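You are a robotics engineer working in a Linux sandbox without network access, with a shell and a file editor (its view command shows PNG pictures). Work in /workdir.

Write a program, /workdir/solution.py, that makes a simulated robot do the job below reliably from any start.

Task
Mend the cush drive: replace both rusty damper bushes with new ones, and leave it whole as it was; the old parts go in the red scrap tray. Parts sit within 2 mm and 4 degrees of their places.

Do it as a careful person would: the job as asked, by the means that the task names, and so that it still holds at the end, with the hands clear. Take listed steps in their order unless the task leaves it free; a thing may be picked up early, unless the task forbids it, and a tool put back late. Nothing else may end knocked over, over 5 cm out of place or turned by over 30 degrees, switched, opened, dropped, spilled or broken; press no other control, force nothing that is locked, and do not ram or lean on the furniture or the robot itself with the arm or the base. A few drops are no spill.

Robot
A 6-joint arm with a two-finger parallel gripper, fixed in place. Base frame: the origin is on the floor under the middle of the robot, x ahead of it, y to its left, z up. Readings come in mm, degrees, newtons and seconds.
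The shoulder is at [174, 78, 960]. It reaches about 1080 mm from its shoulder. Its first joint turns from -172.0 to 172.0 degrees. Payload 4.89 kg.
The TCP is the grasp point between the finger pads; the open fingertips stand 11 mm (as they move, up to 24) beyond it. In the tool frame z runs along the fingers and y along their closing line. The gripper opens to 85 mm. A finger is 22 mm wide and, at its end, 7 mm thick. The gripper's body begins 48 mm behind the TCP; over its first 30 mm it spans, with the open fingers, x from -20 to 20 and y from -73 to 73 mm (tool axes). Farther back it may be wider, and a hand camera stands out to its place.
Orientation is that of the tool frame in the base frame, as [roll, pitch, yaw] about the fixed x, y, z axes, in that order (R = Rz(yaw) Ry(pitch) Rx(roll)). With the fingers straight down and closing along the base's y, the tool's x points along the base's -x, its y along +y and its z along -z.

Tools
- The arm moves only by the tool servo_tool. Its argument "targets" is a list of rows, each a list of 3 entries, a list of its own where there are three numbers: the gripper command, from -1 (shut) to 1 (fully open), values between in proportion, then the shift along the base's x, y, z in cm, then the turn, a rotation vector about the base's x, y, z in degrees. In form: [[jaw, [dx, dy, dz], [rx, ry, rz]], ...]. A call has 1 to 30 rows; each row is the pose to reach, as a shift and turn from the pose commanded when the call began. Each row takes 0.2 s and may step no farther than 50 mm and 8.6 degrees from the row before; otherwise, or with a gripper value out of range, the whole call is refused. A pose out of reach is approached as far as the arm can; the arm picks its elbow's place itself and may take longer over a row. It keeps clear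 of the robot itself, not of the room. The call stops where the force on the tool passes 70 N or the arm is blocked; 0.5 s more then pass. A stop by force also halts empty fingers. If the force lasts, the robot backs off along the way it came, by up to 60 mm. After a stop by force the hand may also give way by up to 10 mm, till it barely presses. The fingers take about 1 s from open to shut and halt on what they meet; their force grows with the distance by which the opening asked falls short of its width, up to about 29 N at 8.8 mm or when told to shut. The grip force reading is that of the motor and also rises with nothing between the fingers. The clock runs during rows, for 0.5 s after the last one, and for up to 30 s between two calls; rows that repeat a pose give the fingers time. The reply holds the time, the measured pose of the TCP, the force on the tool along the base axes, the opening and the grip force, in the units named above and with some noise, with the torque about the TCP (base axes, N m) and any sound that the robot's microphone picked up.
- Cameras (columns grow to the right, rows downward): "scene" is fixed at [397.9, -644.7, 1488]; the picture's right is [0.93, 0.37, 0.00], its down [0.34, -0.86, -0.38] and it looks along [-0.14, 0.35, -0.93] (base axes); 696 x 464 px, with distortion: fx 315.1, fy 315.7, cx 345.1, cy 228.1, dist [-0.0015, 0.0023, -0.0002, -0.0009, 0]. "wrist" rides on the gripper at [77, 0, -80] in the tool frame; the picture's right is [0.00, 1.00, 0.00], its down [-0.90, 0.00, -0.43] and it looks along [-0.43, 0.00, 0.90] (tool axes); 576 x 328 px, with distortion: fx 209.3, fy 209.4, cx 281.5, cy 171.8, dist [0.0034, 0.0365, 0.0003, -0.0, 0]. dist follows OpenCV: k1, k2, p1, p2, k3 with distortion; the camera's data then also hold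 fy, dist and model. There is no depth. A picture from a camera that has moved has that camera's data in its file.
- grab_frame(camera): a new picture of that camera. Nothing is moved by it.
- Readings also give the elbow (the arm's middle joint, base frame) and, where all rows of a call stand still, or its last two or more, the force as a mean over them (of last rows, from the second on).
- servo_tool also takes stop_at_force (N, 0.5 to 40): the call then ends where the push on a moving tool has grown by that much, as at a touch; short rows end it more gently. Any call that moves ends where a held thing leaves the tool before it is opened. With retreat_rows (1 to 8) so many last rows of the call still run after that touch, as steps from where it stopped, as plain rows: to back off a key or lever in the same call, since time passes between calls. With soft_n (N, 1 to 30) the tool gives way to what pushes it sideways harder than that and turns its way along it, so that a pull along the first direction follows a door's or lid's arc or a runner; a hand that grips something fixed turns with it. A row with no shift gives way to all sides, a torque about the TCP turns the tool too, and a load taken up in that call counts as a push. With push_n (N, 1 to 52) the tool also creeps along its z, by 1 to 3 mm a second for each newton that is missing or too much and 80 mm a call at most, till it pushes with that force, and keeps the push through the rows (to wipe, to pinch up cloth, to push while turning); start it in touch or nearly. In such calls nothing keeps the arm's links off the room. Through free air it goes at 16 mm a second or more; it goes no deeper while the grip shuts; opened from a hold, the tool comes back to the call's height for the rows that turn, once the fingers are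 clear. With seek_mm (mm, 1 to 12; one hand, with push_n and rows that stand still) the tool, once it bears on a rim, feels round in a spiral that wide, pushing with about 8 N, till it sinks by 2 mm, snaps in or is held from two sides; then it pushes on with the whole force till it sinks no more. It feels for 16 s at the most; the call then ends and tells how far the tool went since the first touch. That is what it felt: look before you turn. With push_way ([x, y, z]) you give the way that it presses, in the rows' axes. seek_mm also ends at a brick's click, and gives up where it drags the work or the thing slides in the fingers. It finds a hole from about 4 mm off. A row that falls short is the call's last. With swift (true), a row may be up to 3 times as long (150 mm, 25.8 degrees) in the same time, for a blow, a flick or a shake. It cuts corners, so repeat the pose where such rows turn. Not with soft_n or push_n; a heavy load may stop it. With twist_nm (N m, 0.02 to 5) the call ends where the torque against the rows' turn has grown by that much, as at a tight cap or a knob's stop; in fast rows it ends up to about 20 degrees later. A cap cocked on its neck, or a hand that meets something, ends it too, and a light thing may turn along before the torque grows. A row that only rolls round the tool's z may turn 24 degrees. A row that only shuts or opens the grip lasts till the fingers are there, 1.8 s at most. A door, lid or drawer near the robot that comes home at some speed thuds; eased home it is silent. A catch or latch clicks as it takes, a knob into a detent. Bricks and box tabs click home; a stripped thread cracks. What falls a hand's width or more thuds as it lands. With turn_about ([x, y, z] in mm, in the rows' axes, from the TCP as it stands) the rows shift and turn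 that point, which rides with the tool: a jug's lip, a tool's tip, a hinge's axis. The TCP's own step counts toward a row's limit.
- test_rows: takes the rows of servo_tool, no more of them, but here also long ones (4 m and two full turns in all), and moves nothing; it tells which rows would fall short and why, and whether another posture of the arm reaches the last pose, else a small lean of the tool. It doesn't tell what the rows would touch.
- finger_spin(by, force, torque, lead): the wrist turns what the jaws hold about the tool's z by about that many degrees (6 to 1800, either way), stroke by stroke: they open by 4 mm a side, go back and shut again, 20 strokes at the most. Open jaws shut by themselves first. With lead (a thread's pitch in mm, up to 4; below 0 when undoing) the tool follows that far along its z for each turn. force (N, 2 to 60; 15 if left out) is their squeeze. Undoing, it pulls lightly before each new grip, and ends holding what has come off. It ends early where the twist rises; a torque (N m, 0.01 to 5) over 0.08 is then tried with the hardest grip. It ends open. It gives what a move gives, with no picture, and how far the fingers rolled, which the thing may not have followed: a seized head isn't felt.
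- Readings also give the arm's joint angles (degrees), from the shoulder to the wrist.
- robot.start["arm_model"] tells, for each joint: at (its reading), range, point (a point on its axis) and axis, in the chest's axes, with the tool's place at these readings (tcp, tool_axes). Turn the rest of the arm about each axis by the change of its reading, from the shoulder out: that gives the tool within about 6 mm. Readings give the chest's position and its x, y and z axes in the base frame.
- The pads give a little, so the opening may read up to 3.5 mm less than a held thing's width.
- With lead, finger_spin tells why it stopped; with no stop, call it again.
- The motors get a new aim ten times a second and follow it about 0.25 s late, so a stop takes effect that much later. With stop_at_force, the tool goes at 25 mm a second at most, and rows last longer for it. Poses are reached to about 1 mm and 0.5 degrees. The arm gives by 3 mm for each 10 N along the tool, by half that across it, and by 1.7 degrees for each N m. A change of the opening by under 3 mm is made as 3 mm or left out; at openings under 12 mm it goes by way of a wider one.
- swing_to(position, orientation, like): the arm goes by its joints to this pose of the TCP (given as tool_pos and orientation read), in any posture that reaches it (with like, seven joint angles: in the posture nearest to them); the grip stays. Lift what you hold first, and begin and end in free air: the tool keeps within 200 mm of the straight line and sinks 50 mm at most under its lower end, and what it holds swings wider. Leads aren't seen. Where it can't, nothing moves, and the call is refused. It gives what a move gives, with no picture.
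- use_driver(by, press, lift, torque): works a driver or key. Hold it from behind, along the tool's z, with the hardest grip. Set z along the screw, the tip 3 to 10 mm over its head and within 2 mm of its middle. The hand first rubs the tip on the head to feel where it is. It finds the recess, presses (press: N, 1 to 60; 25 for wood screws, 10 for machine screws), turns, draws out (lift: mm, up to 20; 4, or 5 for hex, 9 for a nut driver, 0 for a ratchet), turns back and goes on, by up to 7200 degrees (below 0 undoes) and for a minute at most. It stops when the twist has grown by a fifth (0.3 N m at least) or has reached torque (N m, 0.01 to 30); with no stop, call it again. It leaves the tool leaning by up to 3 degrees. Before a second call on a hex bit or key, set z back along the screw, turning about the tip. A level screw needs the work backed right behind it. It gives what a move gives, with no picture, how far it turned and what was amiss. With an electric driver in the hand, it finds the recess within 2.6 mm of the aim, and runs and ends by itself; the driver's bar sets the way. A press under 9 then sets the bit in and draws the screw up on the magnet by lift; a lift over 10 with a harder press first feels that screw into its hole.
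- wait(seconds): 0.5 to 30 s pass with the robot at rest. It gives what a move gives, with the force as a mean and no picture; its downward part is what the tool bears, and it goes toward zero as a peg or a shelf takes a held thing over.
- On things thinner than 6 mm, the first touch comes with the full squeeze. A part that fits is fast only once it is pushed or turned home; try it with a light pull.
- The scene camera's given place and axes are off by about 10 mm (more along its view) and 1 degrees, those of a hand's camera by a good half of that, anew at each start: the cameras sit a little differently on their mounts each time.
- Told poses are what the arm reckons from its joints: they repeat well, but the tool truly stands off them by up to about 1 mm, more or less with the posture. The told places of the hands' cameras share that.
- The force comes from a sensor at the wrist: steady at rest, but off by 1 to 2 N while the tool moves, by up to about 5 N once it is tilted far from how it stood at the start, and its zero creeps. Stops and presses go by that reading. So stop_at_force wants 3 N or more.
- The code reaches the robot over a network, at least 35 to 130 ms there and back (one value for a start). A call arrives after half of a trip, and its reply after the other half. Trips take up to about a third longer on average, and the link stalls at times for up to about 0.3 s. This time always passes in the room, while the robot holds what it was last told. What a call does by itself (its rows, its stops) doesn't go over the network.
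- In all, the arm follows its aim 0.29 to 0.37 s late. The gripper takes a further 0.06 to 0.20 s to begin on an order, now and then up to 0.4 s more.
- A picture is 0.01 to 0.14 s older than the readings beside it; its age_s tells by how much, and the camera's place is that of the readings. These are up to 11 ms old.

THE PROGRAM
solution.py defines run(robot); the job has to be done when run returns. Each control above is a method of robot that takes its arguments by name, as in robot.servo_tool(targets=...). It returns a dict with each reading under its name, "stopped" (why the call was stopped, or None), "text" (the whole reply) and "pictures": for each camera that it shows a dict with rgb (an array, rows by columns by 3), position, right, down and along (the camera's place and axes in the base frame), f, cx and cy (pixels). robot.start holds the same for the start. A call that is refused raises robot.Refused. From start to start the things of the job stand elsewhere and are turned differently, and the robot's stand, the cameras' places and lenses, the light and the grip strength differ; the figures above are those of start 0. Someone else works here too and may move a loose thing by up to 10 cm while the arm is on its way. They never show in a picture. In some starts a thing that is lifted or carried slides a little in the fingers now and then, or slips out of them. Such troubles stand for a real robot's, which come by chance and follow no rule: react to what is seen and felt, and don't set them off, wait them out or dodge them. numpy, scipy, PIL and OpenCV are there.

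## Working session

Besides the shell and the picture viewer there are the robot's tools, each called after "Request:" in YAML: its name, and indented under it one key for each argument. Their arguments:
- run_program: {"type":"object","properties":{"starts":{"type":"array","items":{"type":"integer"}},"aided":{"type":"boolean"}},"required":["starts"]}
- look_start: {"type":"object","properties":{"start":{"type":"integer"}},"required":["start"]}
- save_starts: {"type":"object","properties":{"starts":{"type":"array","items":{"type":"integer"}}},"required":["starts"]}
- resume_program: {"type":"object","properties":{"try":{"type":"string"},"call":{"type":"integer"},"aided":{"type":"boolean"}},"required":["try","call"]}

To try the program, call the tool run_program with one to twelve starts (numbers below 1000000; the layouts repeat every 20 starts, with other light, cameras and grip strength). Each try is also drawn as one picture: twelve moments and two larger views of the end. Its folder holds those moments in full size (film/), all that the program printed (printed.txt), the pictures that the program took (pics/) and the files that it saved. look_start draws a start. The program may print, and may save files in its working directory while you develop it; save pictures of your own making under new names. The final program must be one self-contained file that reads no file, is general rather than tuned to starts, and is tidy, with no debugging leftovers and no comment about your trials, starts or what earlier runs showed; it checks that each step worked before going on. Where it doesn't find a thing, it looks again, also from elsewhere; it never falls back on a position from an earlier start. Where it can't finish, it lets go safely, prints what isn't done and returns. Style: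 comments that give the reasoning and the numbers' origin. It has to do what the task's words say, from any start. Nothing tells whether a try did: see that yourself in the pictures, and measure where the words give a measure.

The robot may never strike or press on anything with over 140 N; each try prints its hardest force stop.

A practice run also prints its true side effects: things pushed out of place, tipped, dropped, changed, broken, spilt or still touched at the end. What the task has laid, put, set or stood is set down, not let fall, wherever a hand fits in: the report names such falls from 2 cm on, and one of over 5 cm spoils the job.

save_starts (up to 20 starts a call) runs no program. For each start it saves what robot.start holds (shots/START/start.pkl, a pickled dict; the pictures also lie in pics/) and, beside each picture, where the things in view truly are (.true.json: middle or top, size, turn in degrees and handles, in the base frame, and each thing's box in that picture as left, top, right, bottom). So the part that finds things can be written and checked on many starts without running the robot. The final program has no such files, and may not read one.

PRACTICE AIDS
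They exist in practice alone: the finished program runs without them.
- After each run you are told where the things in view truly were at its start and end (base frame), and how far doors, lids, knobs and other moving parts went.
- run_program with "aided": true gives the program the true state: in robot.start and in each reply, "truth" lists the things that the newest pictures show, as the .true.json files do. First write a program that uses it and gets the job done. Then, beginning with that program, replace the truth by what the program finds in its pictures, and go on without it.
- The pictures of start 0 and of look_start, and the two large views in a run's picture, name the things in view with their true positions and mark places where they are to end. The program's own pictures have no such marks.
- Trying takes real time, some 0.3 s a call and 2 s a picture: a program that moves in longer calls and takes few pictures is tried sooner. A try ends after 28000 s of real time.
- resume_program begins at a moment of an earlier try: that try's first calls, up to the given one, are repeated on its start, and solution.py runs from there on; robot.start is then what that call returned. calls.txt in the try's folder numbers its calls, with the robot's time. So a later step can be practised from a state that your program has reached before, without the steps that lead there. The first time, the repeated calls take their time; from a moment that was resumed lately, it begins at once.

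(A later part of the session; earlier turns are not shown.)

View /workdir/dev/a.png

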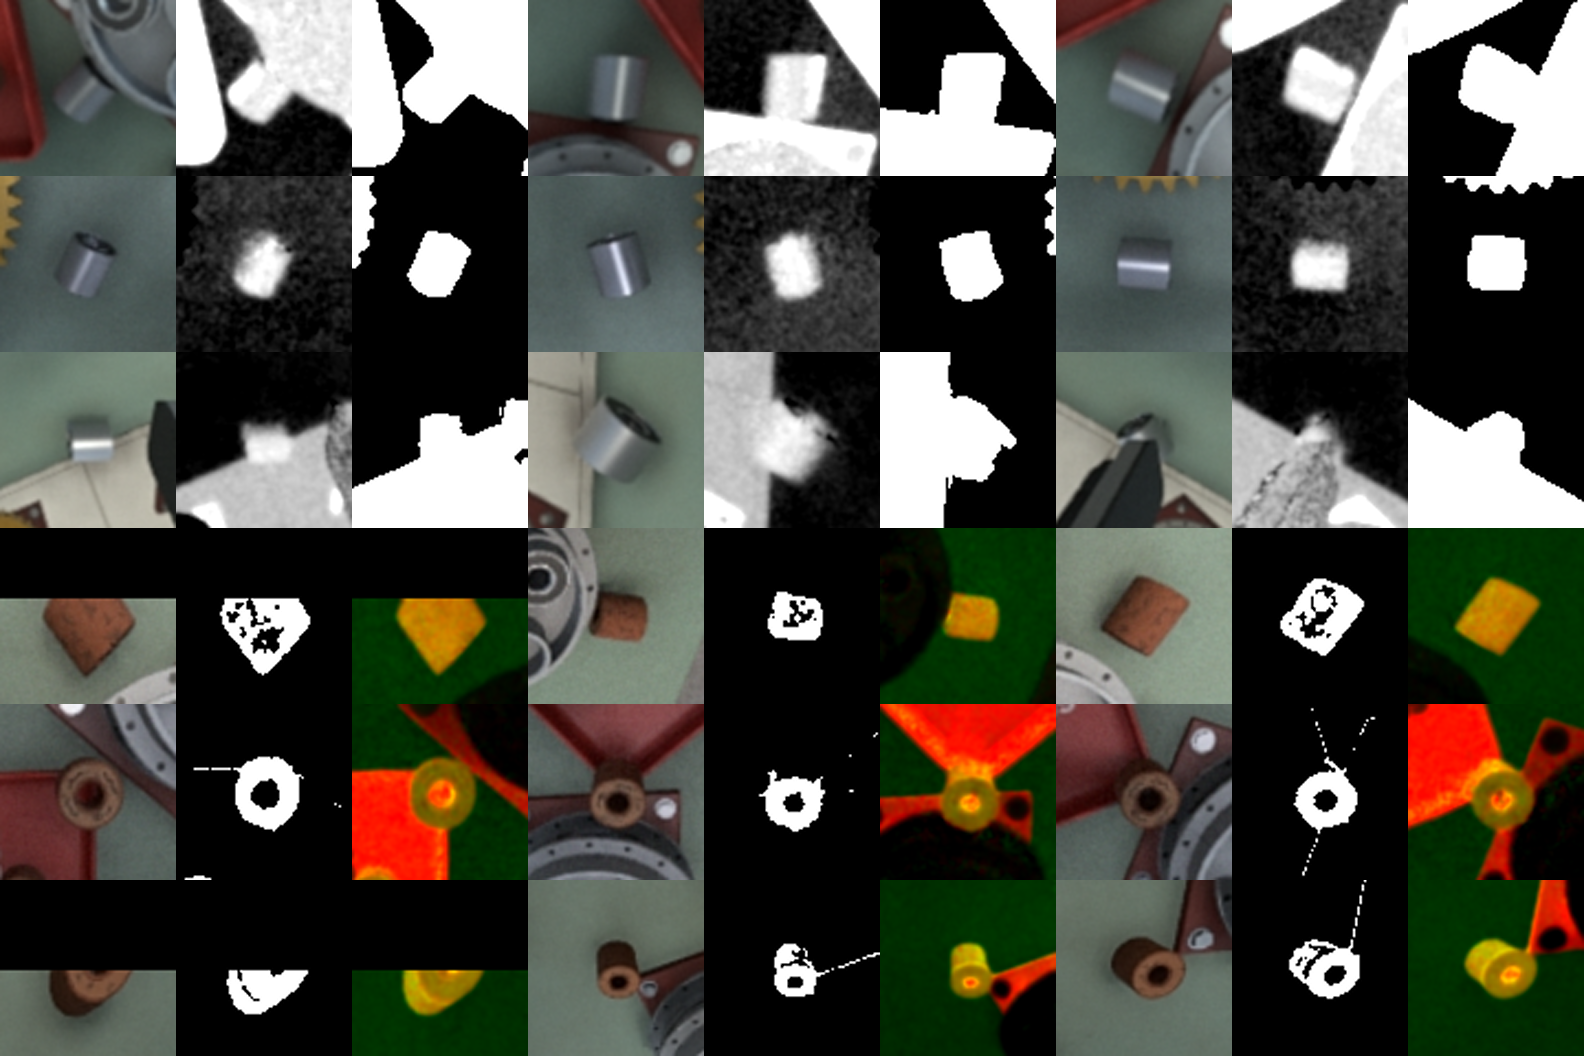

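```bash
cd /workdir && ls -la . dev dev/parts runs | head -100 && cat dev/build.sh
```

```text
.:
total 84
drwxr-xr-x  8 agent agent  4096 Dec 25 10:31 .
drwxr-xr-x 22 root  root   4096 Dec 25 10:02 ..
drwxr-xr-x  2 agent agent  4096 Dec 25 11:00 __pycache__
drwxr-xr-x  3 agent agent  4096 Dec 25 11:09 dev
drwxr-xr-x  2 agent agent  4096 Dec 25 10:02 pics
drwxr-xr-x 70 agent agent  4096 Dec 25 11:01 runs
drwxr-xr-x 22 agent agent  4096 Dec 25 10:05 shots
-rw-r--r--  1 agent agent 47343 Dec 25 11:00 solution.py
drwxr-xr-x  3 agent agent  4096 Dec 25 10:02 start0

dev:
total 13400
drwxr-xr-x 3 agent agent    4096 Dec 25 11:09 .
drwxr-xr-x 8 agent agent    4096 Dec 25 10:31 ..
-rw-r--r-- 1 agent agent 1273163 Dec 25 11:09 a.png
-rw-r--r-- 1 agent agent 1321895 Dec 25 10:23 b.png
-rw-r--r-- 1 agent agent    2199 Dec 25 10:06 base.py
-rwxr-xr-x 1 agent agent     212 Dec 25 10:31 build.sh
-rw-r--r-- 1 agent agent     761 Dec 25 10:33 lib.py
-rw-r--r-- 1 agent agent     761 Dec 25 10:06 mont.py
drwxr-xr-x 2 agent agent    4096 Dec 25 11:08 parts
-rw-r--r-- 1 agent agent 2615470 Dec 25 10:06 sc0.png
-rw-r--r-- 1 agent agent 2516879 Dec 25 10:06 sc12.png
-rw-r--r-- 1 agent agent  906071 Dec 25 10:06 sc18.png
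-rw-r--r-- 1 agent agent 2548258 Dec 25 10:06 sc6.png
-rw-r--r-- 1 agent agent    1192 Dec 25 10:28 t1.py
-rw-r--r-- 1 agent agent     969 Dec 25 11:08 t10.py
-rw-r--r-- 1 agent agent    1001 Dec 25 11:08 t11.py
-rw-r--r-- 1 agent agent     955 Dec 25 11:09 t12.py
-rw-r--r-- 1 agent agent    1155 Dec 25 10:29 t2.py
-rw-r--r-- 1 agent agent     397 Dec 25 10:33 t3.py
-rw-r--r-- 1 agent agent     247 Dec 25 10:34 t4.py
-rw-r--r-- 1 agent agent     749 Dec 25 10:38 t5.py
-rw-r--r-- 1 agent agent    1117 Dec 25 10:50 t6.py
-rw-r--r-- 1 agent agent     994 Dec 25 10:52 t7.py
-rw-r--r-- 1 agent agent     564 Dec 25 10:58 t8.py
-rw-r--r-- 1 agent agent     341 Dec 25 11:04 t9.py
-rw-r--r-- 1 agent agent    3870 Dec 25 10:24 v0.py
-rw-r--r-- 1 agent agent 2441397 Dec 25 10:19 w.png

dev/parts:
total 72
drwxr-xr-x 2 agent agent  4096 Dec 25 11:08 .
drwxr-xr-x 3 agent agent  4096 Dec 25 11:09 ..
-rw-r--r-- 1 agent agent  2820 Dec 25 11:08 10_head.py
-rw-r--r-- 1 agent agent  5559 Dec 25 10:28 20_arm.py
-rw-r--r-- 1 agent agent  9026 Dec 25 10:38 30_view.py
-rw-r--r-- 1 agent agent  6584 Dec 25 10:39 40_find.py
-rw-r--r-- 1 agent agent  2050 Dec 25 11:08 45_fit.py
-rw-r--r-- 1 agent agent 19337 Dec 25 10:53 50_job.py
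-rw-r--r-- 1 agent agent  4380 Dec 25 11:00 90_dev.py

runs:
total 280
drwxr-xr-x 70 agent agent 4096 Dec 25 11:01 .
drwxr-xr-x  8 agent agent 4096 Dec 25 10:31 ..
drwxr-xr-x  3 agent agent 4096 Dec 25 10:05 002_start1
drwxr-xr-x  4 agent agent 4096 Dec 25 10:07 003_start1
drwxr-xr-x  4 agent agent 4096 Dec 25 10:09 004_start1
drwxr-xr-x  4 agent agent 4096 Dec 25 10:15 005_start1
drwxr-xr-x  4 agent agent 4096 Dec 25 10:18 006_start1
drwxr-xr-x  4 agent agent 4096 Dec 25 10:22 007_start0
drwxr-xr-x  4 agent agent 4096 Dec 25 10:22 007_start10
drwxr-xr-x  4 agent agent 4096 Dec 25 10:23 007_start11
drwxr-xr-x  4 agent agent 4096 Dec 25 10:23 007_start13
drwxr-xr-x  4 agent agent 4096 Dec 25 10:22 007_start15
drwxr-xr-x  4 agent agent 4096 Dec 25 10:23 007_start16
drwxr-xr-x  4 agent agent 4096 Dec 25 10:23 007_start17
drwxr-xr-x  4 agent agent 4096 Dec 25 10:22 007_start2
drwxr-xr-x  4 agent agent 4096 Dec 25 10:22 007_start3
drwxr-xr-x  4 agent agent 4096 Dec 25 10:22 007_start5
drwxr-xr-x  4 agent agent 4096 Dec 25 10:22 007_start6
drwxr-xr-x  4 agent agent 4096 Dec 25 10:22 007_start8
drwxr-xr-x  4 agent agent 4096 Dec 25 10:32 008_start0
drwxr-xr-x  4 agent agent 4096 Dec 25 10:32 008_start10
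drwxr-xr-x  4 agent agent 4096 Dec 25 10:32 008_start13
drwxr-xr-x  4 agent agent 4096 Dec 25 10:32 008_start16
drwxr-xr-x  4 agent agent 4096 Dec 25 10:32 008_start4
drwxr-xr-x  4 agent agent 4096 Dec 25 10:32 008_start7
drwxr-xr-x  4 agent agent 4096 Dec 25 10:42 009_start10
drwxr-xr-x  4 agent agent 4096 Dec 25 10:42 009_start13
drwxr-xr-x  4 agent agent 4096 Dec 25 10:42 009_start16
drwxr-xr-x  4 agent agent 4096 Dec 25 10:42 009_start2
drwxr-xr-x  4 agent agent 4096 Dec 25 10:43 010_start0
drwxr-xr-x  4 agent agent 4096 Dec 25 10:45 010_start1
drwxr-xr-x  4 agent agent 4096 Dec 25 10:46 010_start3
drwxr-xr-x  4 agent agent 4096 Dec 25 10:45 010_start4
drwxr-xr-x  4 agent agent 4096 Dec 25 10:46 010_start5
drwxr-xr-x  4 agent agent 4096 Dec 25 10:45 010_start6
drwxr-xr-x  4 agent agent 4096 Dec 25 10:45 010_start7
drwxr-xr-x  4 agent agent 4096 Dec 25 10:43 010_start8
drwxr-xr-x  4 agent agent 4096 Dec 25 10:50 011_start11
drwxr-xr-x  4 agent agent 4096 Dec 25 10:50 011_start12
drwxr-xr-x  4 agent agent 4096 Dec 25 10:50 011_start14
drwxr-xr-x  4 agent agent 4096 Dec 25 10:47 011_start15
drwxr-xr-x  4 agent agent 4096 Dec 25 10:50 011_start17
drwxr-xr-x  4 agent agent 4096 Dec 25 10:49 011_start18
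#!/bin/bash
cd /workdir/dev
if [ "$1" = final ]; then cat parts/[1-7]*.py | grep -v '# DEV' > ../solution.py; else cat parts/*.py > ../solution.py; fi
python3 -m py_compile ../solution.py && wc -l ../solution.py
```

```bash
cd /workdir && cat dev/parts/10_head.py dev/parts/20_arm.py dev/parts/30_view.py
```

```text
"""Mend the cush drive: lift the sprocket carrier off, swap the rusty damper bushes, refit it.

Lengths are in mm, angles in degrees, forces in N, places in the robot's base frame.
"""
import cv2
import numpy as np
from scipy import ndimage
from scipy.optimize import least_squares, minimize
from scipy.spatial.transform import Rotation

UP = np.array([0.0, 0.0, 1.0])

# The parts, as measured by camera and by touch. Heights count from the bench top.
BUSH_R, BUSH_H = 16.0, 31.0
POCKET_CIRCLE = 42.0      # radius on which the four pockets, and the carrier's pins, lie
POCKET_RIM = 71.0
BUSH_SEATED = 83.0        # top of a bush that is home: it stands 12 proud of its pocket
AXLE_TOP = 121.5
HUB_R = 76.0
CARRIER_H = 54.0          # from the pins' ends to the top of the boss
BOSS_SEATED = 116.0       # top of the boss when the carrier is home
BOSS_R = 21.0
DISC_DROP = 18.0          # the yellow sprocket's upper face lies this far under the boss's top
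DISC_R = 76.0
TRAY_SIDE, TRAY_RIM, TRAY_FLOOR = 125.0, 26.0, 4.0

BUSH_GRIP = 10.7          # of the 12 that a seated bush stands proud
# TCP height for crossing the bench: a held bush, 43 under the TCP, clears the axle by 10.
CROSSING = AXLE_TOP + 53.0

# Circular edges on the top faces: (radius, +1 where it gets brighter outward, else -1).
BOSS_EDGES = ((16.85, 1),)
BUSH_EDGES = ((6.7, 1), (8.8, -1), (14.2, 1))


class GiveUp(Exception):
    """The job can't go on."""


class Slipped(Exception):
    """The held part has left the fingers."""


def heading(angle):
    return np.array([np.cos(np.radians(angle)), np.sin(np.radians(angle)), 0.0])


def bearing(vector):
    return float(np.degrees(np.arctan2(vector[1], vector[0])))


def wrap(angle, period=360.0):
    return (angle + period / 2) % period - period / 2


def at_height(point, z):
    return np.array([point[0], point[1], z], float)


def apart(a, b):
    """Distance seen from above."""
    return float(np.hypot(a[0] - b[0], a[1] - b[1]))


def turn(vector):
    return Rotation.from_rotvec(vector, degrees=True).as_matrix()


def tilt_of(axis):
    return float(np.degrees(np.arccos(np.clip(axis[2], -1.0, 1.0))))


def lean_of(axis):
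    """The level rotation vector that takes the vertical to `axis`."""
    return heading(bearing(axis) + 90) * tilt_of(axis)


def tilted(axis):
    """The base axes, leant over so that z lies along `axis`."""
    return turn(lean_of(axis))


def pointing_down(yaw):
    """Tool axes with the fingers down and the hand camera standing out toward `yaw`."""
    x = heading(yaw)
    return np.column_stack([x, np.cross(-UP, x), -UP])


def tip_reach(opening):
    """How far the fingertips stand beyond the TCP (felt on a table at these openings)."""
    return float(np.interp(opening, [20, 32, 42, 55, 70, 85], [24.0, 23.0, 22.1, 20.0, 16.2, 10.7]))


# ---------------------------------------------------------------------------------- the arm

class Arm:
    """Straight moves to absolute poses, on top of servo_tool's relative rows."""

    def __init__(self, robot):
        self.robot = robot
        self.note(robot.start)
        self.aim, self.aim_axes = self.pos, self.axes
        self.jaw = self.opening
        self.holding = None       # width of the held part
        self.base = np.array(robot.start["arm_model"]["point"][0]) + robot.start["chest position"]

    def note(self, reply):
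        self.pos = np.array(reply["tool_pos"], float)
        self.axes = Rotation.from_euler("xyz", reply["orientation"], degrees=True).as_matrix()
        self.force = np.array(reply.get("mean force", reply["contact_force"]), float)
        self.opening = reply["opening"]

    def easy_yaw(self, point):
        """Camera toward the robot: mid-range for the wrist, and away from what stands behind."""
        return bearing(self.base - point)

    def reach(self, z):
        """Radius round the first joint that the upright tool reaches. From the arm model: upper
        arm and forearm are 817 together (800 keeps the elbow bent), and the wrist lies 100 inside
        and 242 above the TCP."""
        return 100.0 + np.sqrt(max(800.0 ** 2 - (z + 242.0 - self.base[2]) ** 2, 0.0))

    def within_reach(self, point):
        """The point, drawn in toward the robot as far as needed."""
        share = min(1.0, self.reach(point[2]) / apart(point, self.base))
        return at_height(self.base + (point - self.base) * share, point[2])

    def send(self, shifts, turns, **options):
        """One servo call. Returns why it stopped, or an empty string."""
        jaw = float(np.clip(self.jaw / 42.5 - 1.0, -1.0, 1.0))
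        rows = [[jaw, (s / 10.0).tolist(), t.tolist()] for s, t in zip(shifts, turns)]
        reply = self.robot.servo_tool(targets=rows, **options)
        self.note(reply)
        stopped = reply["stopped"] or ""
        end, end_axes = self.aim + shifts[-1], turn(turns[-1]) @ self.aim_axes
        if "measured one" in stopped or (not stopped and np.linalg.norm(self.pos - end) > 8.0):
            end, end_axes = self.pos, self.axes
        elif stopped:
            length = max(float(shifts[-1] @ shifts[-1]), 1e-6)
            share = float(np.clip((self.pos - self.aim) @ shifts[-1] / length, 0.0, 1.0))
            end, end_axes = self.aim + shifts[-1] * share, turn(turns[-1] * share) @ self.aim_axes
        # Each call lands about 0.4 off its aim, independently, so the aim is kept by dead
        # reckoning; in free air it is drawn gently to the reading so that it can't drift.
        if not options:
            end = end + 0.2 * (self.pos - end)
            lean = Rotation.from_matrix(self.axes @ end_axes.T).as_rotvec(degrees=True)
            end_axes = turn(0.2 * lean) @ end_axes
        self.aim, self.aim_axes = end, end_axes
        if self.holding and ("left the tool" in stopped or self.opening < self.holding - 6.0):
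            self.holding = None
            raise Slipped
        return stopped

    def travel(self, point, axes, step, **options):
        """Rows along a straight line, at most `step` and 7 degrees each, 30 to a call."""
        axes = self.aim_axes if axes is None else axes
        for _ in range(6):
            shift = point - self.aim
            spin = Rotation.from_matrix(axes @ self.aim_axes.T).as_rotvec(degrees=True)
            count = int(np.ceil(max(np.linalg.norm(shift) / step, np.linalg.norm(spin) / 7.0, 1.0)))
            shares = np.arange(1, min(count, 30) + 1)[:, None] / count
            stopped = self.send(shift * shares, spin * shares, **options)
            if stopped or count <= 30:
                break
        return stopped

    def go(self, point, axes=None, step=30.0):
        """Move through free air. A row out of reach ends a call silently, so arrival is checked."""
        if axes is not None:
            # The last joint has no full turn, so long turns pass through its mid-range.
            easy = self.easy_yaw((self.aim + point) / 2)
            now, then = (wrap(bearing(a[:, 0]) - easy) for a in (self.aim_axes, axes))
            if abs(now - then) > 170.0:
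                self.travel((self.aim + point) / 2, pointing_down(easy + (now + then) / 2), step)
        stopped = self.travel(point, axes, step)
        if not stopped and np.linalg.norm(self.pos - point) > 4.0:
            stopped = self.travel(point, axes, step)
        if stopped or np.linalg.norm(self.pos - point) > 4.0:
            raise GiveUp(f"the arm didn't get to {np.round(point)} ({stopped or 'out of reach'})")

    def feel(self, point, force, axes=None):
        """Move slowly until the push has grown by `force`. True if something was met."""
        return bool(self.travel(point, axes, 2.5, stop_at_force=force))

    def rise(self, z, step=15.0):
        if z > self.aim[2] + 1.0:
            self.go(self.within_reach(at_height(self.aim, z)), step=step)

    def stay(self, rows=1, **options):
        return self.send(np.zeros((rows, 3)), np.zeros((rows, 3)), **options)

    def open(self, opening):
        self.holding = None
        if abs(opening - self.jaw) > 0.5:
            self.jaw = opening
            self.stay()

    def shut_on(self, width):
        """Grip with full force. True if the opening is that of the part."""
        self.jaw = 0.0
        self.stay()
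        if abs(self.opening - width) < 2.0:
            self.holding = width
        return self.holding is not None


# ------------------------------------------------------------------------------ the cameras

def lens(picture, points):
    """Pixels of points given in the camera's axes (OpenCV's distortion model)."""
    depth = np.maximum(points[..., 2], 1.0)
    x, y = np.clip(points[..., 0] / depth, -3, 3), np.clip(points[..., 1] / depth, -3, 3)
    k1, k2, p1, p2, k3 = picture.get("dist", np.zeros(5))
    r2 = x * x + y * y
    gain = 1 + r2 * (k1 + r2 * (k2 + r2 * k3))
    u = x * gain + 2 * p1 * x * y + p2 * (r2 + 2 * x * x)
    v = y * gain + p1 * (r2 + 2 * y * y) + 2 * p2 * x * y
    return np.stack([picture["f"] * u + picture["cx"],
                     picture.get("fy", picture["f"]) * v + picture["cy"]], -1)


def told_axes(picture):
    return Rotation.from_matrix(np.column_stack(
        [picture["right"], picture["down"], picture["along"]])).as_matrix()


def box(xs, ys, zs):
    return np.array([[x, y, z] for x in xs for y in ys for z in zs], float)


class Mount:
    """The hand camera's place on the tool: the told one plus a correction (shift, turn)."""

    def __init__(self, picture, tool_pos, tool_axes):
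        self.told_pos = tool_axes.T @ (picture["position"] - tool_pos)
        self.told_axes = tool_axes.T @ told_axes(picture)
        self.correction = np.zeros(6)

    def pose(self, tool_pos, tool_axes):
        return (tool_pos + tool_axes @ (self.told_pos + self.correction[:3]),
                tool_axes @ turn(self.correction[3:]) @ self.told_axes)


class View:
    """A picture with its camera's pose. A hand-camera view follows later mount corrections.

    Colours are judged by red = ln(R/G) and yellow = ln(G/B), which shade doesn't change. The
    light's cast adds a constant to each; `cast` takes it off again.
    """

    def __init__(self, picture, cast=(0.0, 0.0), mount=None, tool=None, opening=85.0, held=None):
        self.picture, self.mount, self.tool = picture, mount, tool
        rgb = picture["rgb"].astype(np.float32)
        self.grey = rgb.mean(2)
        logs = np.log(cv2.GaussianBlur(rgb, (0, 0), 0.8) + 6.0)
        self.light = logs.mean(2)
        self.red = logs[..., 0] - logs[..., 1] - np.float32(cast[0])
        self.yellow = logs[..., 1] - logs[..., 2] - np.float32(cast[1])
        self.clear = np.ones(self.grey.shape, np.uint8)
        self.clear[[0, 1, -2, -1]] = self.clear[:, [0, 1, -2, -1]] = 0
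        if mount:
            self.hide_hand(opening, held)

    def pose(self):
        if self.mount:
            return self.mount.pose(*self.tool)
        return np.array(self.picture["position"], float), told_axes(self.picture)

    def hide_hand(self, opening, held):
        """Mask the fingers, their links and a held bush, each as a slightly generous block."""
        half, tip = opening / 2, tip_reach(opening)
        blocks = [box((-18, 18), (-18, 18), (tip - 14, tip + 24))] if held == 2 * BUSH_R else []
        for side in (-1, 1):
            pad = box((-13, 13), (side * (half - 1.5), side * (half + 9)), (tip + 2,))
            knuckle = box((-14, 14), (side * (half - 1), side * (half + 15)), (tip - 39,))
            link = box((-15, 15), (side * max(half - 14, 12), side * 66), (-58,))
            blocks += [np.vstack([pad, knuckle]), np.vstack([knuckle, link])]
        for block in blocks:
            pixels = self.project(self.tool[0] + block @ self.tool[1].T)
            cv2.fillConvexPoly(self.clear, cv2.convexHull(np.round(pixels).astype(np.int32)), 0)

    def project(self, points):
        pos, axes = self.pose()
        return lens(self.picture, (np.asarray(points, float) - pos) @ axes)

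    def lookup(self, points):
        """A function that reads any layer of the picture at these points, and which are seen."""
        pixels = self.project(points).astype(np.float32)
        grid = pixels.reshape(-1, pixels.shape[-2], 2)

        def read(layer, mode=cv2.INTER_LINEAR):
            border = cv2.BORDER_CONSTANT if layer is self.clear else cv2.BORDER_REPLICATE
            return cv2.remap(layer, grid, None, mode, borderMode=border).reshape(pixels.shape[:-1])

        return read, read(self.clear, cv2.INTER_NEAREST) > 0


def level_grid(centre, half, cell, axes=np.eye(3)):
    """Points of a square patch of plane; its columns run along x and its rows along y."""
    ticks = np.arange(-round(half / cell), round(half / cell) + 1) * cell
    x, y = np.meshgrid(ticks, ticks)
    return centre + x[..., None] * axes[:, 0] + y[..., None] * axes[:, 1]


def correlate(image, kernel):
    return cv2.filter2D(image.astype(np.float32), -1, kernel.astype(np.float32),
                        borderType=cv2.BORDER_CONSTANT)


def peak(score):
    return np.unravel_index(np.argmax(score), score.shape)


def colour_cast(picture):
    """The cast that brings the green bench top to its own colour, red -0.115 and yellow 0.115."""
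    view = View(picture)
    green, warm = (view.yellow - view.red) / 2, (view.yellow + view.red) / 2
    bench = (abs(green - 0.12) < 0.04) & (abs(warm) < 0.17) & (view.grey > 50)
    if bench.sum() < 2000:
        return 0.0, 0.0
    return np.median(view.red[bench]) + 0.115, np.median(view.yellow[bench]) - 0.115


# ------------------------------------------------------------------------- finding the parts

def find_sprocket(view, around, half, heights):
    """Best match of a level yellow annulus, grey inside, of the sprocket's size. The size sets
    the height, and rules out the smaller sprockets printed on the leaflet.
    Returns (contrast, centre); the real one scores over 0.25."""
    cell = 4.0
    radius = np.linalg.norm(level_grid(np.zeros(3), 96, cell), axis=-1)
    zones = [(radius > 52) & (radius < 69), radius < 28, (radius > 77) & (radius < 92)]
    best = (-1.0, None)
    for z in heights:
        grid = level_grid(at_height(around, z), half, cell)
        read, seen = view.lookup(grid)
        colour = np.clip(read(view.yellow), 0.0, 0.7) * seen
        shares = [correlate(seen, zone / zone.sum()) for zone in zones]
        ring, inside, outside = (correlate(colour, zone / zone.sum()) / np.maximum(share, 0.01)
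                                 for zone, share in zip(zones, shares))
        score = (ring - np.maximum(inside, outside) - 0.3 * (inside + outside)) * (shares[0] > 0.6)
        if score.max() > best[0]:
            best = (float(score.max()), grid[peak(score)])
    return best


def find_rings(view, guess, edges, search, axes=np.eye(3)):
    """Centre of concentric edges on the plane through `guess`, to about 0.1 pixel.
    Returns (centre, size as a share of the true size), or None if they aren't there."""
    cell, outer = 0.5, max(r for r, _ in edges) + 2.0
    grid = level_grid(guess, search + outer, cell, axes)
    read, seen = view.lookup(grid)
    # First the place where most gradients point the right way, whatever their strength.
    dy, dx = np.gradient(np.log(cv2.GaussianBlur(read(view.grey), (0, 0), 1.0) + 8.0))
    weight = seen / (np.hypot(dx, dy) + 0.03)
    x, y, _ = np.moveaxis(level_grid(np.zeros(3), outer, cell), -1, 0)
    radius = np.hypot(x, y) + 1e-6
    kernel = sum(sign * np.exp(-(radius - r) ** 2 / 0.5) for r, sign in edges)
    kernel /= abs(kernel).sum() * radius
    score = correlate(dx * weight, kernel * x) + correlate(dy * weight, kernel * y)
    score[np.linalg.norm(grid - guess, axis=-1) > search] = -1.0
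    centre = grid[peak(score)]
    # Then the edges along 48 spokes, and circles through them that shed outliers. Blur widens
    # thin rings, so each circle gets a radius of its own.
    spokes = np.array([heading(a) for a in np.arange(0, 360, 7.5)])
    along = np.arange(-2.0, 2.01, 0.1)
    for _ in range(2):
        terms, found, valid = [], [], []
        for own, (r, sign) in zip(np.eye(len(edges)), edges):
            read, seen = view.lookup(centre + (spokes @ axes.T)[:, None] * (r + along)[:, None])
            slope = sign * ndimage.gaussian_filter1d(read(view.grey, cv2.INTER_CUBIC), 3.0, order=1,
                                                     mode="nearest")
            crest = np.clip(slope - 0.6 * slope.max(1, keepdims=True), 0.0, None) + 1e-9
            found.append(crest @ along / crest.sum(1))
            valid.append(seen.all(1) & (slope.max(1) > 0.15))
            terms.append(np.column_stack([spokes[:, :2], np.tile(own, (len(spokes), 1))]))
        terms, found, valid = np.vstack(terms), np.concatenate(found), np.concatenate(valid)
        weight = valid.astype(float)
        for _ in range(6):
            fit = np.linalg.lstsq(terms * weight[:, None], found * weight, rcond=None)[0]
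            miss = terms @ fit - found
            weight = valid / np.hypot(1.0, miss / 0.2)
        centre = centre + axes[:, :2] @ fit[:2]
    QUALITY.append((round(float(score.max()), 2), round(float(np.mean(valid & (abs(miss) < 0.5))), 2), fit[2:].round(2).tolist()))  # DEV
    if score.max() < 0.3 or np.mean(valid & (abs(miss) < 0.5)) < 0.55:
        return None
    return centre, 1.0 + fit[2:].sum() / sum(r for r, _ in edges)
```

```bash
cd /workdir && cat dev/parts/40_find.py dev/parts/45_fit.py
```

```text
def carrier_turn(view, boss, axes=np.eye(3)):
    """Direction of a pin (they repeat every 90 degrees), from the bolt heads over the pins: the
    four gaps in the yellow. Counted about the carrier's axis from the first of `axes`."""
    angles = np.arange(0.0, 360.0, 1.0)
    spokes = np.array([heading(a) for a in angles]) @ axes.T
    radii = POCKET_CIRCLE + np.arange(-5.0, 5.1, 1.0)
    centre = boss - (DISC_DROP - 2.0) * axes[:, 2]
    read, seen = view.lookup(centre + spokes[:, None] * radii[:, None])
    grey = (np.clip((0.5 - read(view.yellow)) / 0.3, 0, 1) * seen).mean(1)
    return float(np.degrees(np.angle(grey @ np.exp(4j * np.radians(angles)))) / 4)


def bare_bench(view):
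    """Pixels that show the bench top: its green (grey things have none, the wooden bench is much
    warmer), and about as bright as their surroundings."""
    green = cv2.GaussianBlur((view.yellow - view.red) / 2, (0, 0), 1.0)
    warm = cv2.GaussianBlur((view.yellow + view.red) / 2, (0, 0), 1.0)
    bare = ((abs(green - 0.125) < 0.055) & (abs(warm) < 0.1)).astype(np.float32)
    for _ in range(2):
        around = (cv2.GaussianBlur(view.light * bare, (0, 0), 7.0)
                  / np.maximum(cv2.GaussianBlur(bare, (0, 0), 7.0), 1e-3))
        bare *= abs(view.light - around) < 0.17
    return bare


def tray_red(view):
    """The tray is far redder (0.65 and more) than rust and has none of its yellow."""
    return ((view.red > 0.4) & (view.yellow < 0.25)).astype(np.float32)


def rust_brown(view):
    """Rust has red 0.25 and yellow 0.2; steel and rubber have neither, wood is the yellower."""
    return ((view.red > 0.14) & (view.red < 0.5) & (view.yellow > 0.11)
            & (view.yellow < view.red + 0.03) & (view.yellow > 0.5 * view.red)).astype(np.float32)


def rusty_share(view, top):
    """How much of a bush's top face at this place is rust."""
    spokes = np.array([heading(a) for a in range(0, 360, 10)])
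    read, seen = view.lookup(top + spokes[:, None] * np.arange(9.0, 14.1)[:, None])
    return float((read(rust_brown(view)) * seen).sum() / max(seen.sum(), 1))


def find_rust(views, around, half):
    """The most rust-coloured bush-sized spot on the level of `around`: (share of rust, place)."""
    cell = 2.0
    grid = level_grid(around, half, cell)
    total, count = overlay(views, rust_brown, grid)
    disc = np.linalg.norm(level_grid(np.zeros(3), BUSH_R, cell), axis=-1) <= BUSH_R
    score = correlate(total / np.maximum(count, 1), disc / disc.sum())
    return float(score.max()), grid[peak(score)]


def overlay(views, layer, grid):
    """Over the views that see each grid point: the sum of a layer's values, and their number."""
    total, count = np.zeros(grid.shape[:2]), np.zeros(grid.shape[:2])
    for view in views:
        read, seen = view.lookup(grid)
        total += read(layer(view)) * seen
        count += seen
    return total, count


def find_tray(views, around, half, drive):
    """Best match of a red square at the height of the tray's rim: (centre, turn), or None.
    The drive's own dark red base plate is left out."""
    cell = 3.0
    grid = level_grid(around + TRAY_RIM * UP * 0.8, half, cell)
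    total, count = overlay(views, tray_red, grid)
    red = (2 * total - count) / np.maximum(count, 1)
    red[np.linalg.norm((grid - drive)[..., :2], axis=-1) < 100] = -1.0
    patch = level_grid(np.zeros(3), 105, cell)
    best = (0.0, None)
    for angle in np.arange(0, 90, 3.0):
        out = np.maximum(abs(patch @ heading(angle)), abs(patch @ heading(angle + 90)))
        inside, border = out < TRAY_SIDE / 2, (out >= TRAY_SIDE / 2) & (out < TRAY_SIDE / 2 + 12)
        score = correlate(red, (inside * 1.0 - border) / (inside.sum() + border.sum()))
        if score.max() > best[0]:
            best = (score.max(), (at_height(grid[peak(score)], around[2]), angle))
    QUALITY.append(('tray', round(float(best[0]), 2)))  # DEV
    return best[1] if best[0] > 0.5 else None


class BenchMap:
    """What a few views tell about the bench round the drive, as a grid seen from above."""

    CELL = 3.0

    def __init__(self, views, drive):
        self.views, self.drive = views, drive
        self.grid = level_grid(drive, 640, self.CELL)
        # A spot is free if any view shows the bench there. Specks are stains.
        total, _ = overlay(views, bare_bench, self.grid)
        taken = ndimage.binary_opening(total < 0.5, np.ones((3, 3)))
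        labels, count = ndimage.label(taken)
        sizes = np.bincount(labels.ravel()) * self.CELL ** 2
        self.free = ~taken | (sizes[labels] < 250)
        # The bench is the convex outline of the large free area next to the drive.
        labels, count = ndimage.label(ndimage.binary_opening(self.free, np.ones((5, 5))))
        near = np.bincount(labels[self.distance(drive) < 250], minlength=count + 1)
        near[0] = 0
        cells = np.argwhere(np.isin(labels, np.flatnonzero(near >= 0.2 * max(near.max(), 1))))
        top = np.zeros(self.free.shape, np.uint8)
        if len(cells):
            cv2.fillConvexPoly(top, cv2.convexHull(cells[:, ::-1].astype(np.int32)), 1)
        self.top = top > 0

    def distance(self, point):
        return np.linalg.norm((self.grid - point)[..., :2], axis=-1)

    def room(self, allowed):
        """For each cell, the distance to the nearest one that isn't allowed."""
        return ndimage.distance_transform_edt(allowed) * self.CELL

    def small_things(self, known):
        """Places of bush-sized things that stand alone on the bench, likeliest first.
        `known` marks the cells of things that are already accounted for."""
        grid = self.grid + (BUSH_H - 3) * UP
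        total, count = overlay(self.views, bare_bench, grid)
        solid = (count - total) / np.maximum(count, 1)
        radius = np.linalg.norm(level_grid(np.zeros(3), 45, self.CELL), axis=-1)
        core, ring = radius < 14, (radius > 30) & (radius < 44)
        rest = self.top & ~known
        score = (correlate(solid, core / core.sum())
                 - correlate(solid * rest, ring) / np.maximum(correlate(rest, ring), 1) * 1.5)
        score[(self.room(rest) < 9) | (correlate(self.free & rest, ring / ring.sum()) < 0.3)] = 0.0
        score -= np.maximum(self.distance(self.drive) - 350, 0) / 1000
        places = []
        while score.max() > 0.4 and len(places) < 6:
            places.append(self.grid[peak(score)])
            QUALITY.append(('thing', places[-1].round().tolist(), round(float(score.max()), 2)))  # DEV
            score[self.distance(places[-1]) < 30] = 0.0
        return places


def silhouette(view, centre, axis, radius, height):
    """The pixels that a cylinder covers, as a mask."""
    frame = tilted(axis)
    circle = np.array([heading(a) for a in range(0, 360, 15)]) @ frame.T * radius
    rims = centre + np.vstack([circle + axis * height / 2, circle - axis * height / 2])
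    mask = np.zeros(view.grey.shape, np.uint8)
    corners = cv2.convexHull(np.round(view.project(rims) * 16).astype(np.int32))
    return cv2.fillConvexPoly(mask, corners, 1, shift=4)


def fit_cylinder(views, layers, starts, radius, height):
    """The cylinder whose silhouettes take in the most of the layers, which are +1 on the thing,
    -1 off it and 0 where that can't be told. `starts` are (centre, axis) pairs to try from.
    Returns (mean of the layers inside, centre, axis)."""

    def pose(x):
        return x[:3], turn([x[3], x[4], 0.0]) @ UP

    def cost(x):
        masks = [silhouette(view, *pose(x), radius, height) for view in views]
        return -sum(cv2.mean(layer, mask)[0] * cv2.countNonZero(mask)
                    for layer, mask in zip(layers, masks))

    def refine(x, steps):
        simplex = np.vstack([x, x + np.diag([5.0, 5.0, 5.0, 15.0, 15.0])])
        return minimize(cost, x, method="Nelder-Mead",
                        options={"initial_simplex": simplex, "maxfev": steps, "xatol": 0.2})

    fits = [refine(np.concatenate([centre, lean_of(axis)[:2]]), 80) for centre, axis in starts]
    best = refine(min(fits, key=lambda fit: fit.fun).x, 300)
    area = sum(silhouette(view, *pose(best.x), radius, height).sum() for view in views)
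    return (-best.fun / max(area, 1), *pose(best.x))


def cross_rays(views, points):
    """The point nearest to the lines of sight from each view through its point."""
    across, total = np.zeros((3, 3)), np.zeros(3)
    for view, point in zip(views, points):
        ray = point - view.pose()[0]
        drop = np.eye(3) - np.outer(ray, ray) / (ray @ ray)
        across, total = across + drop, total + drop @ point
    return np.linalg.solve(across, total)
```

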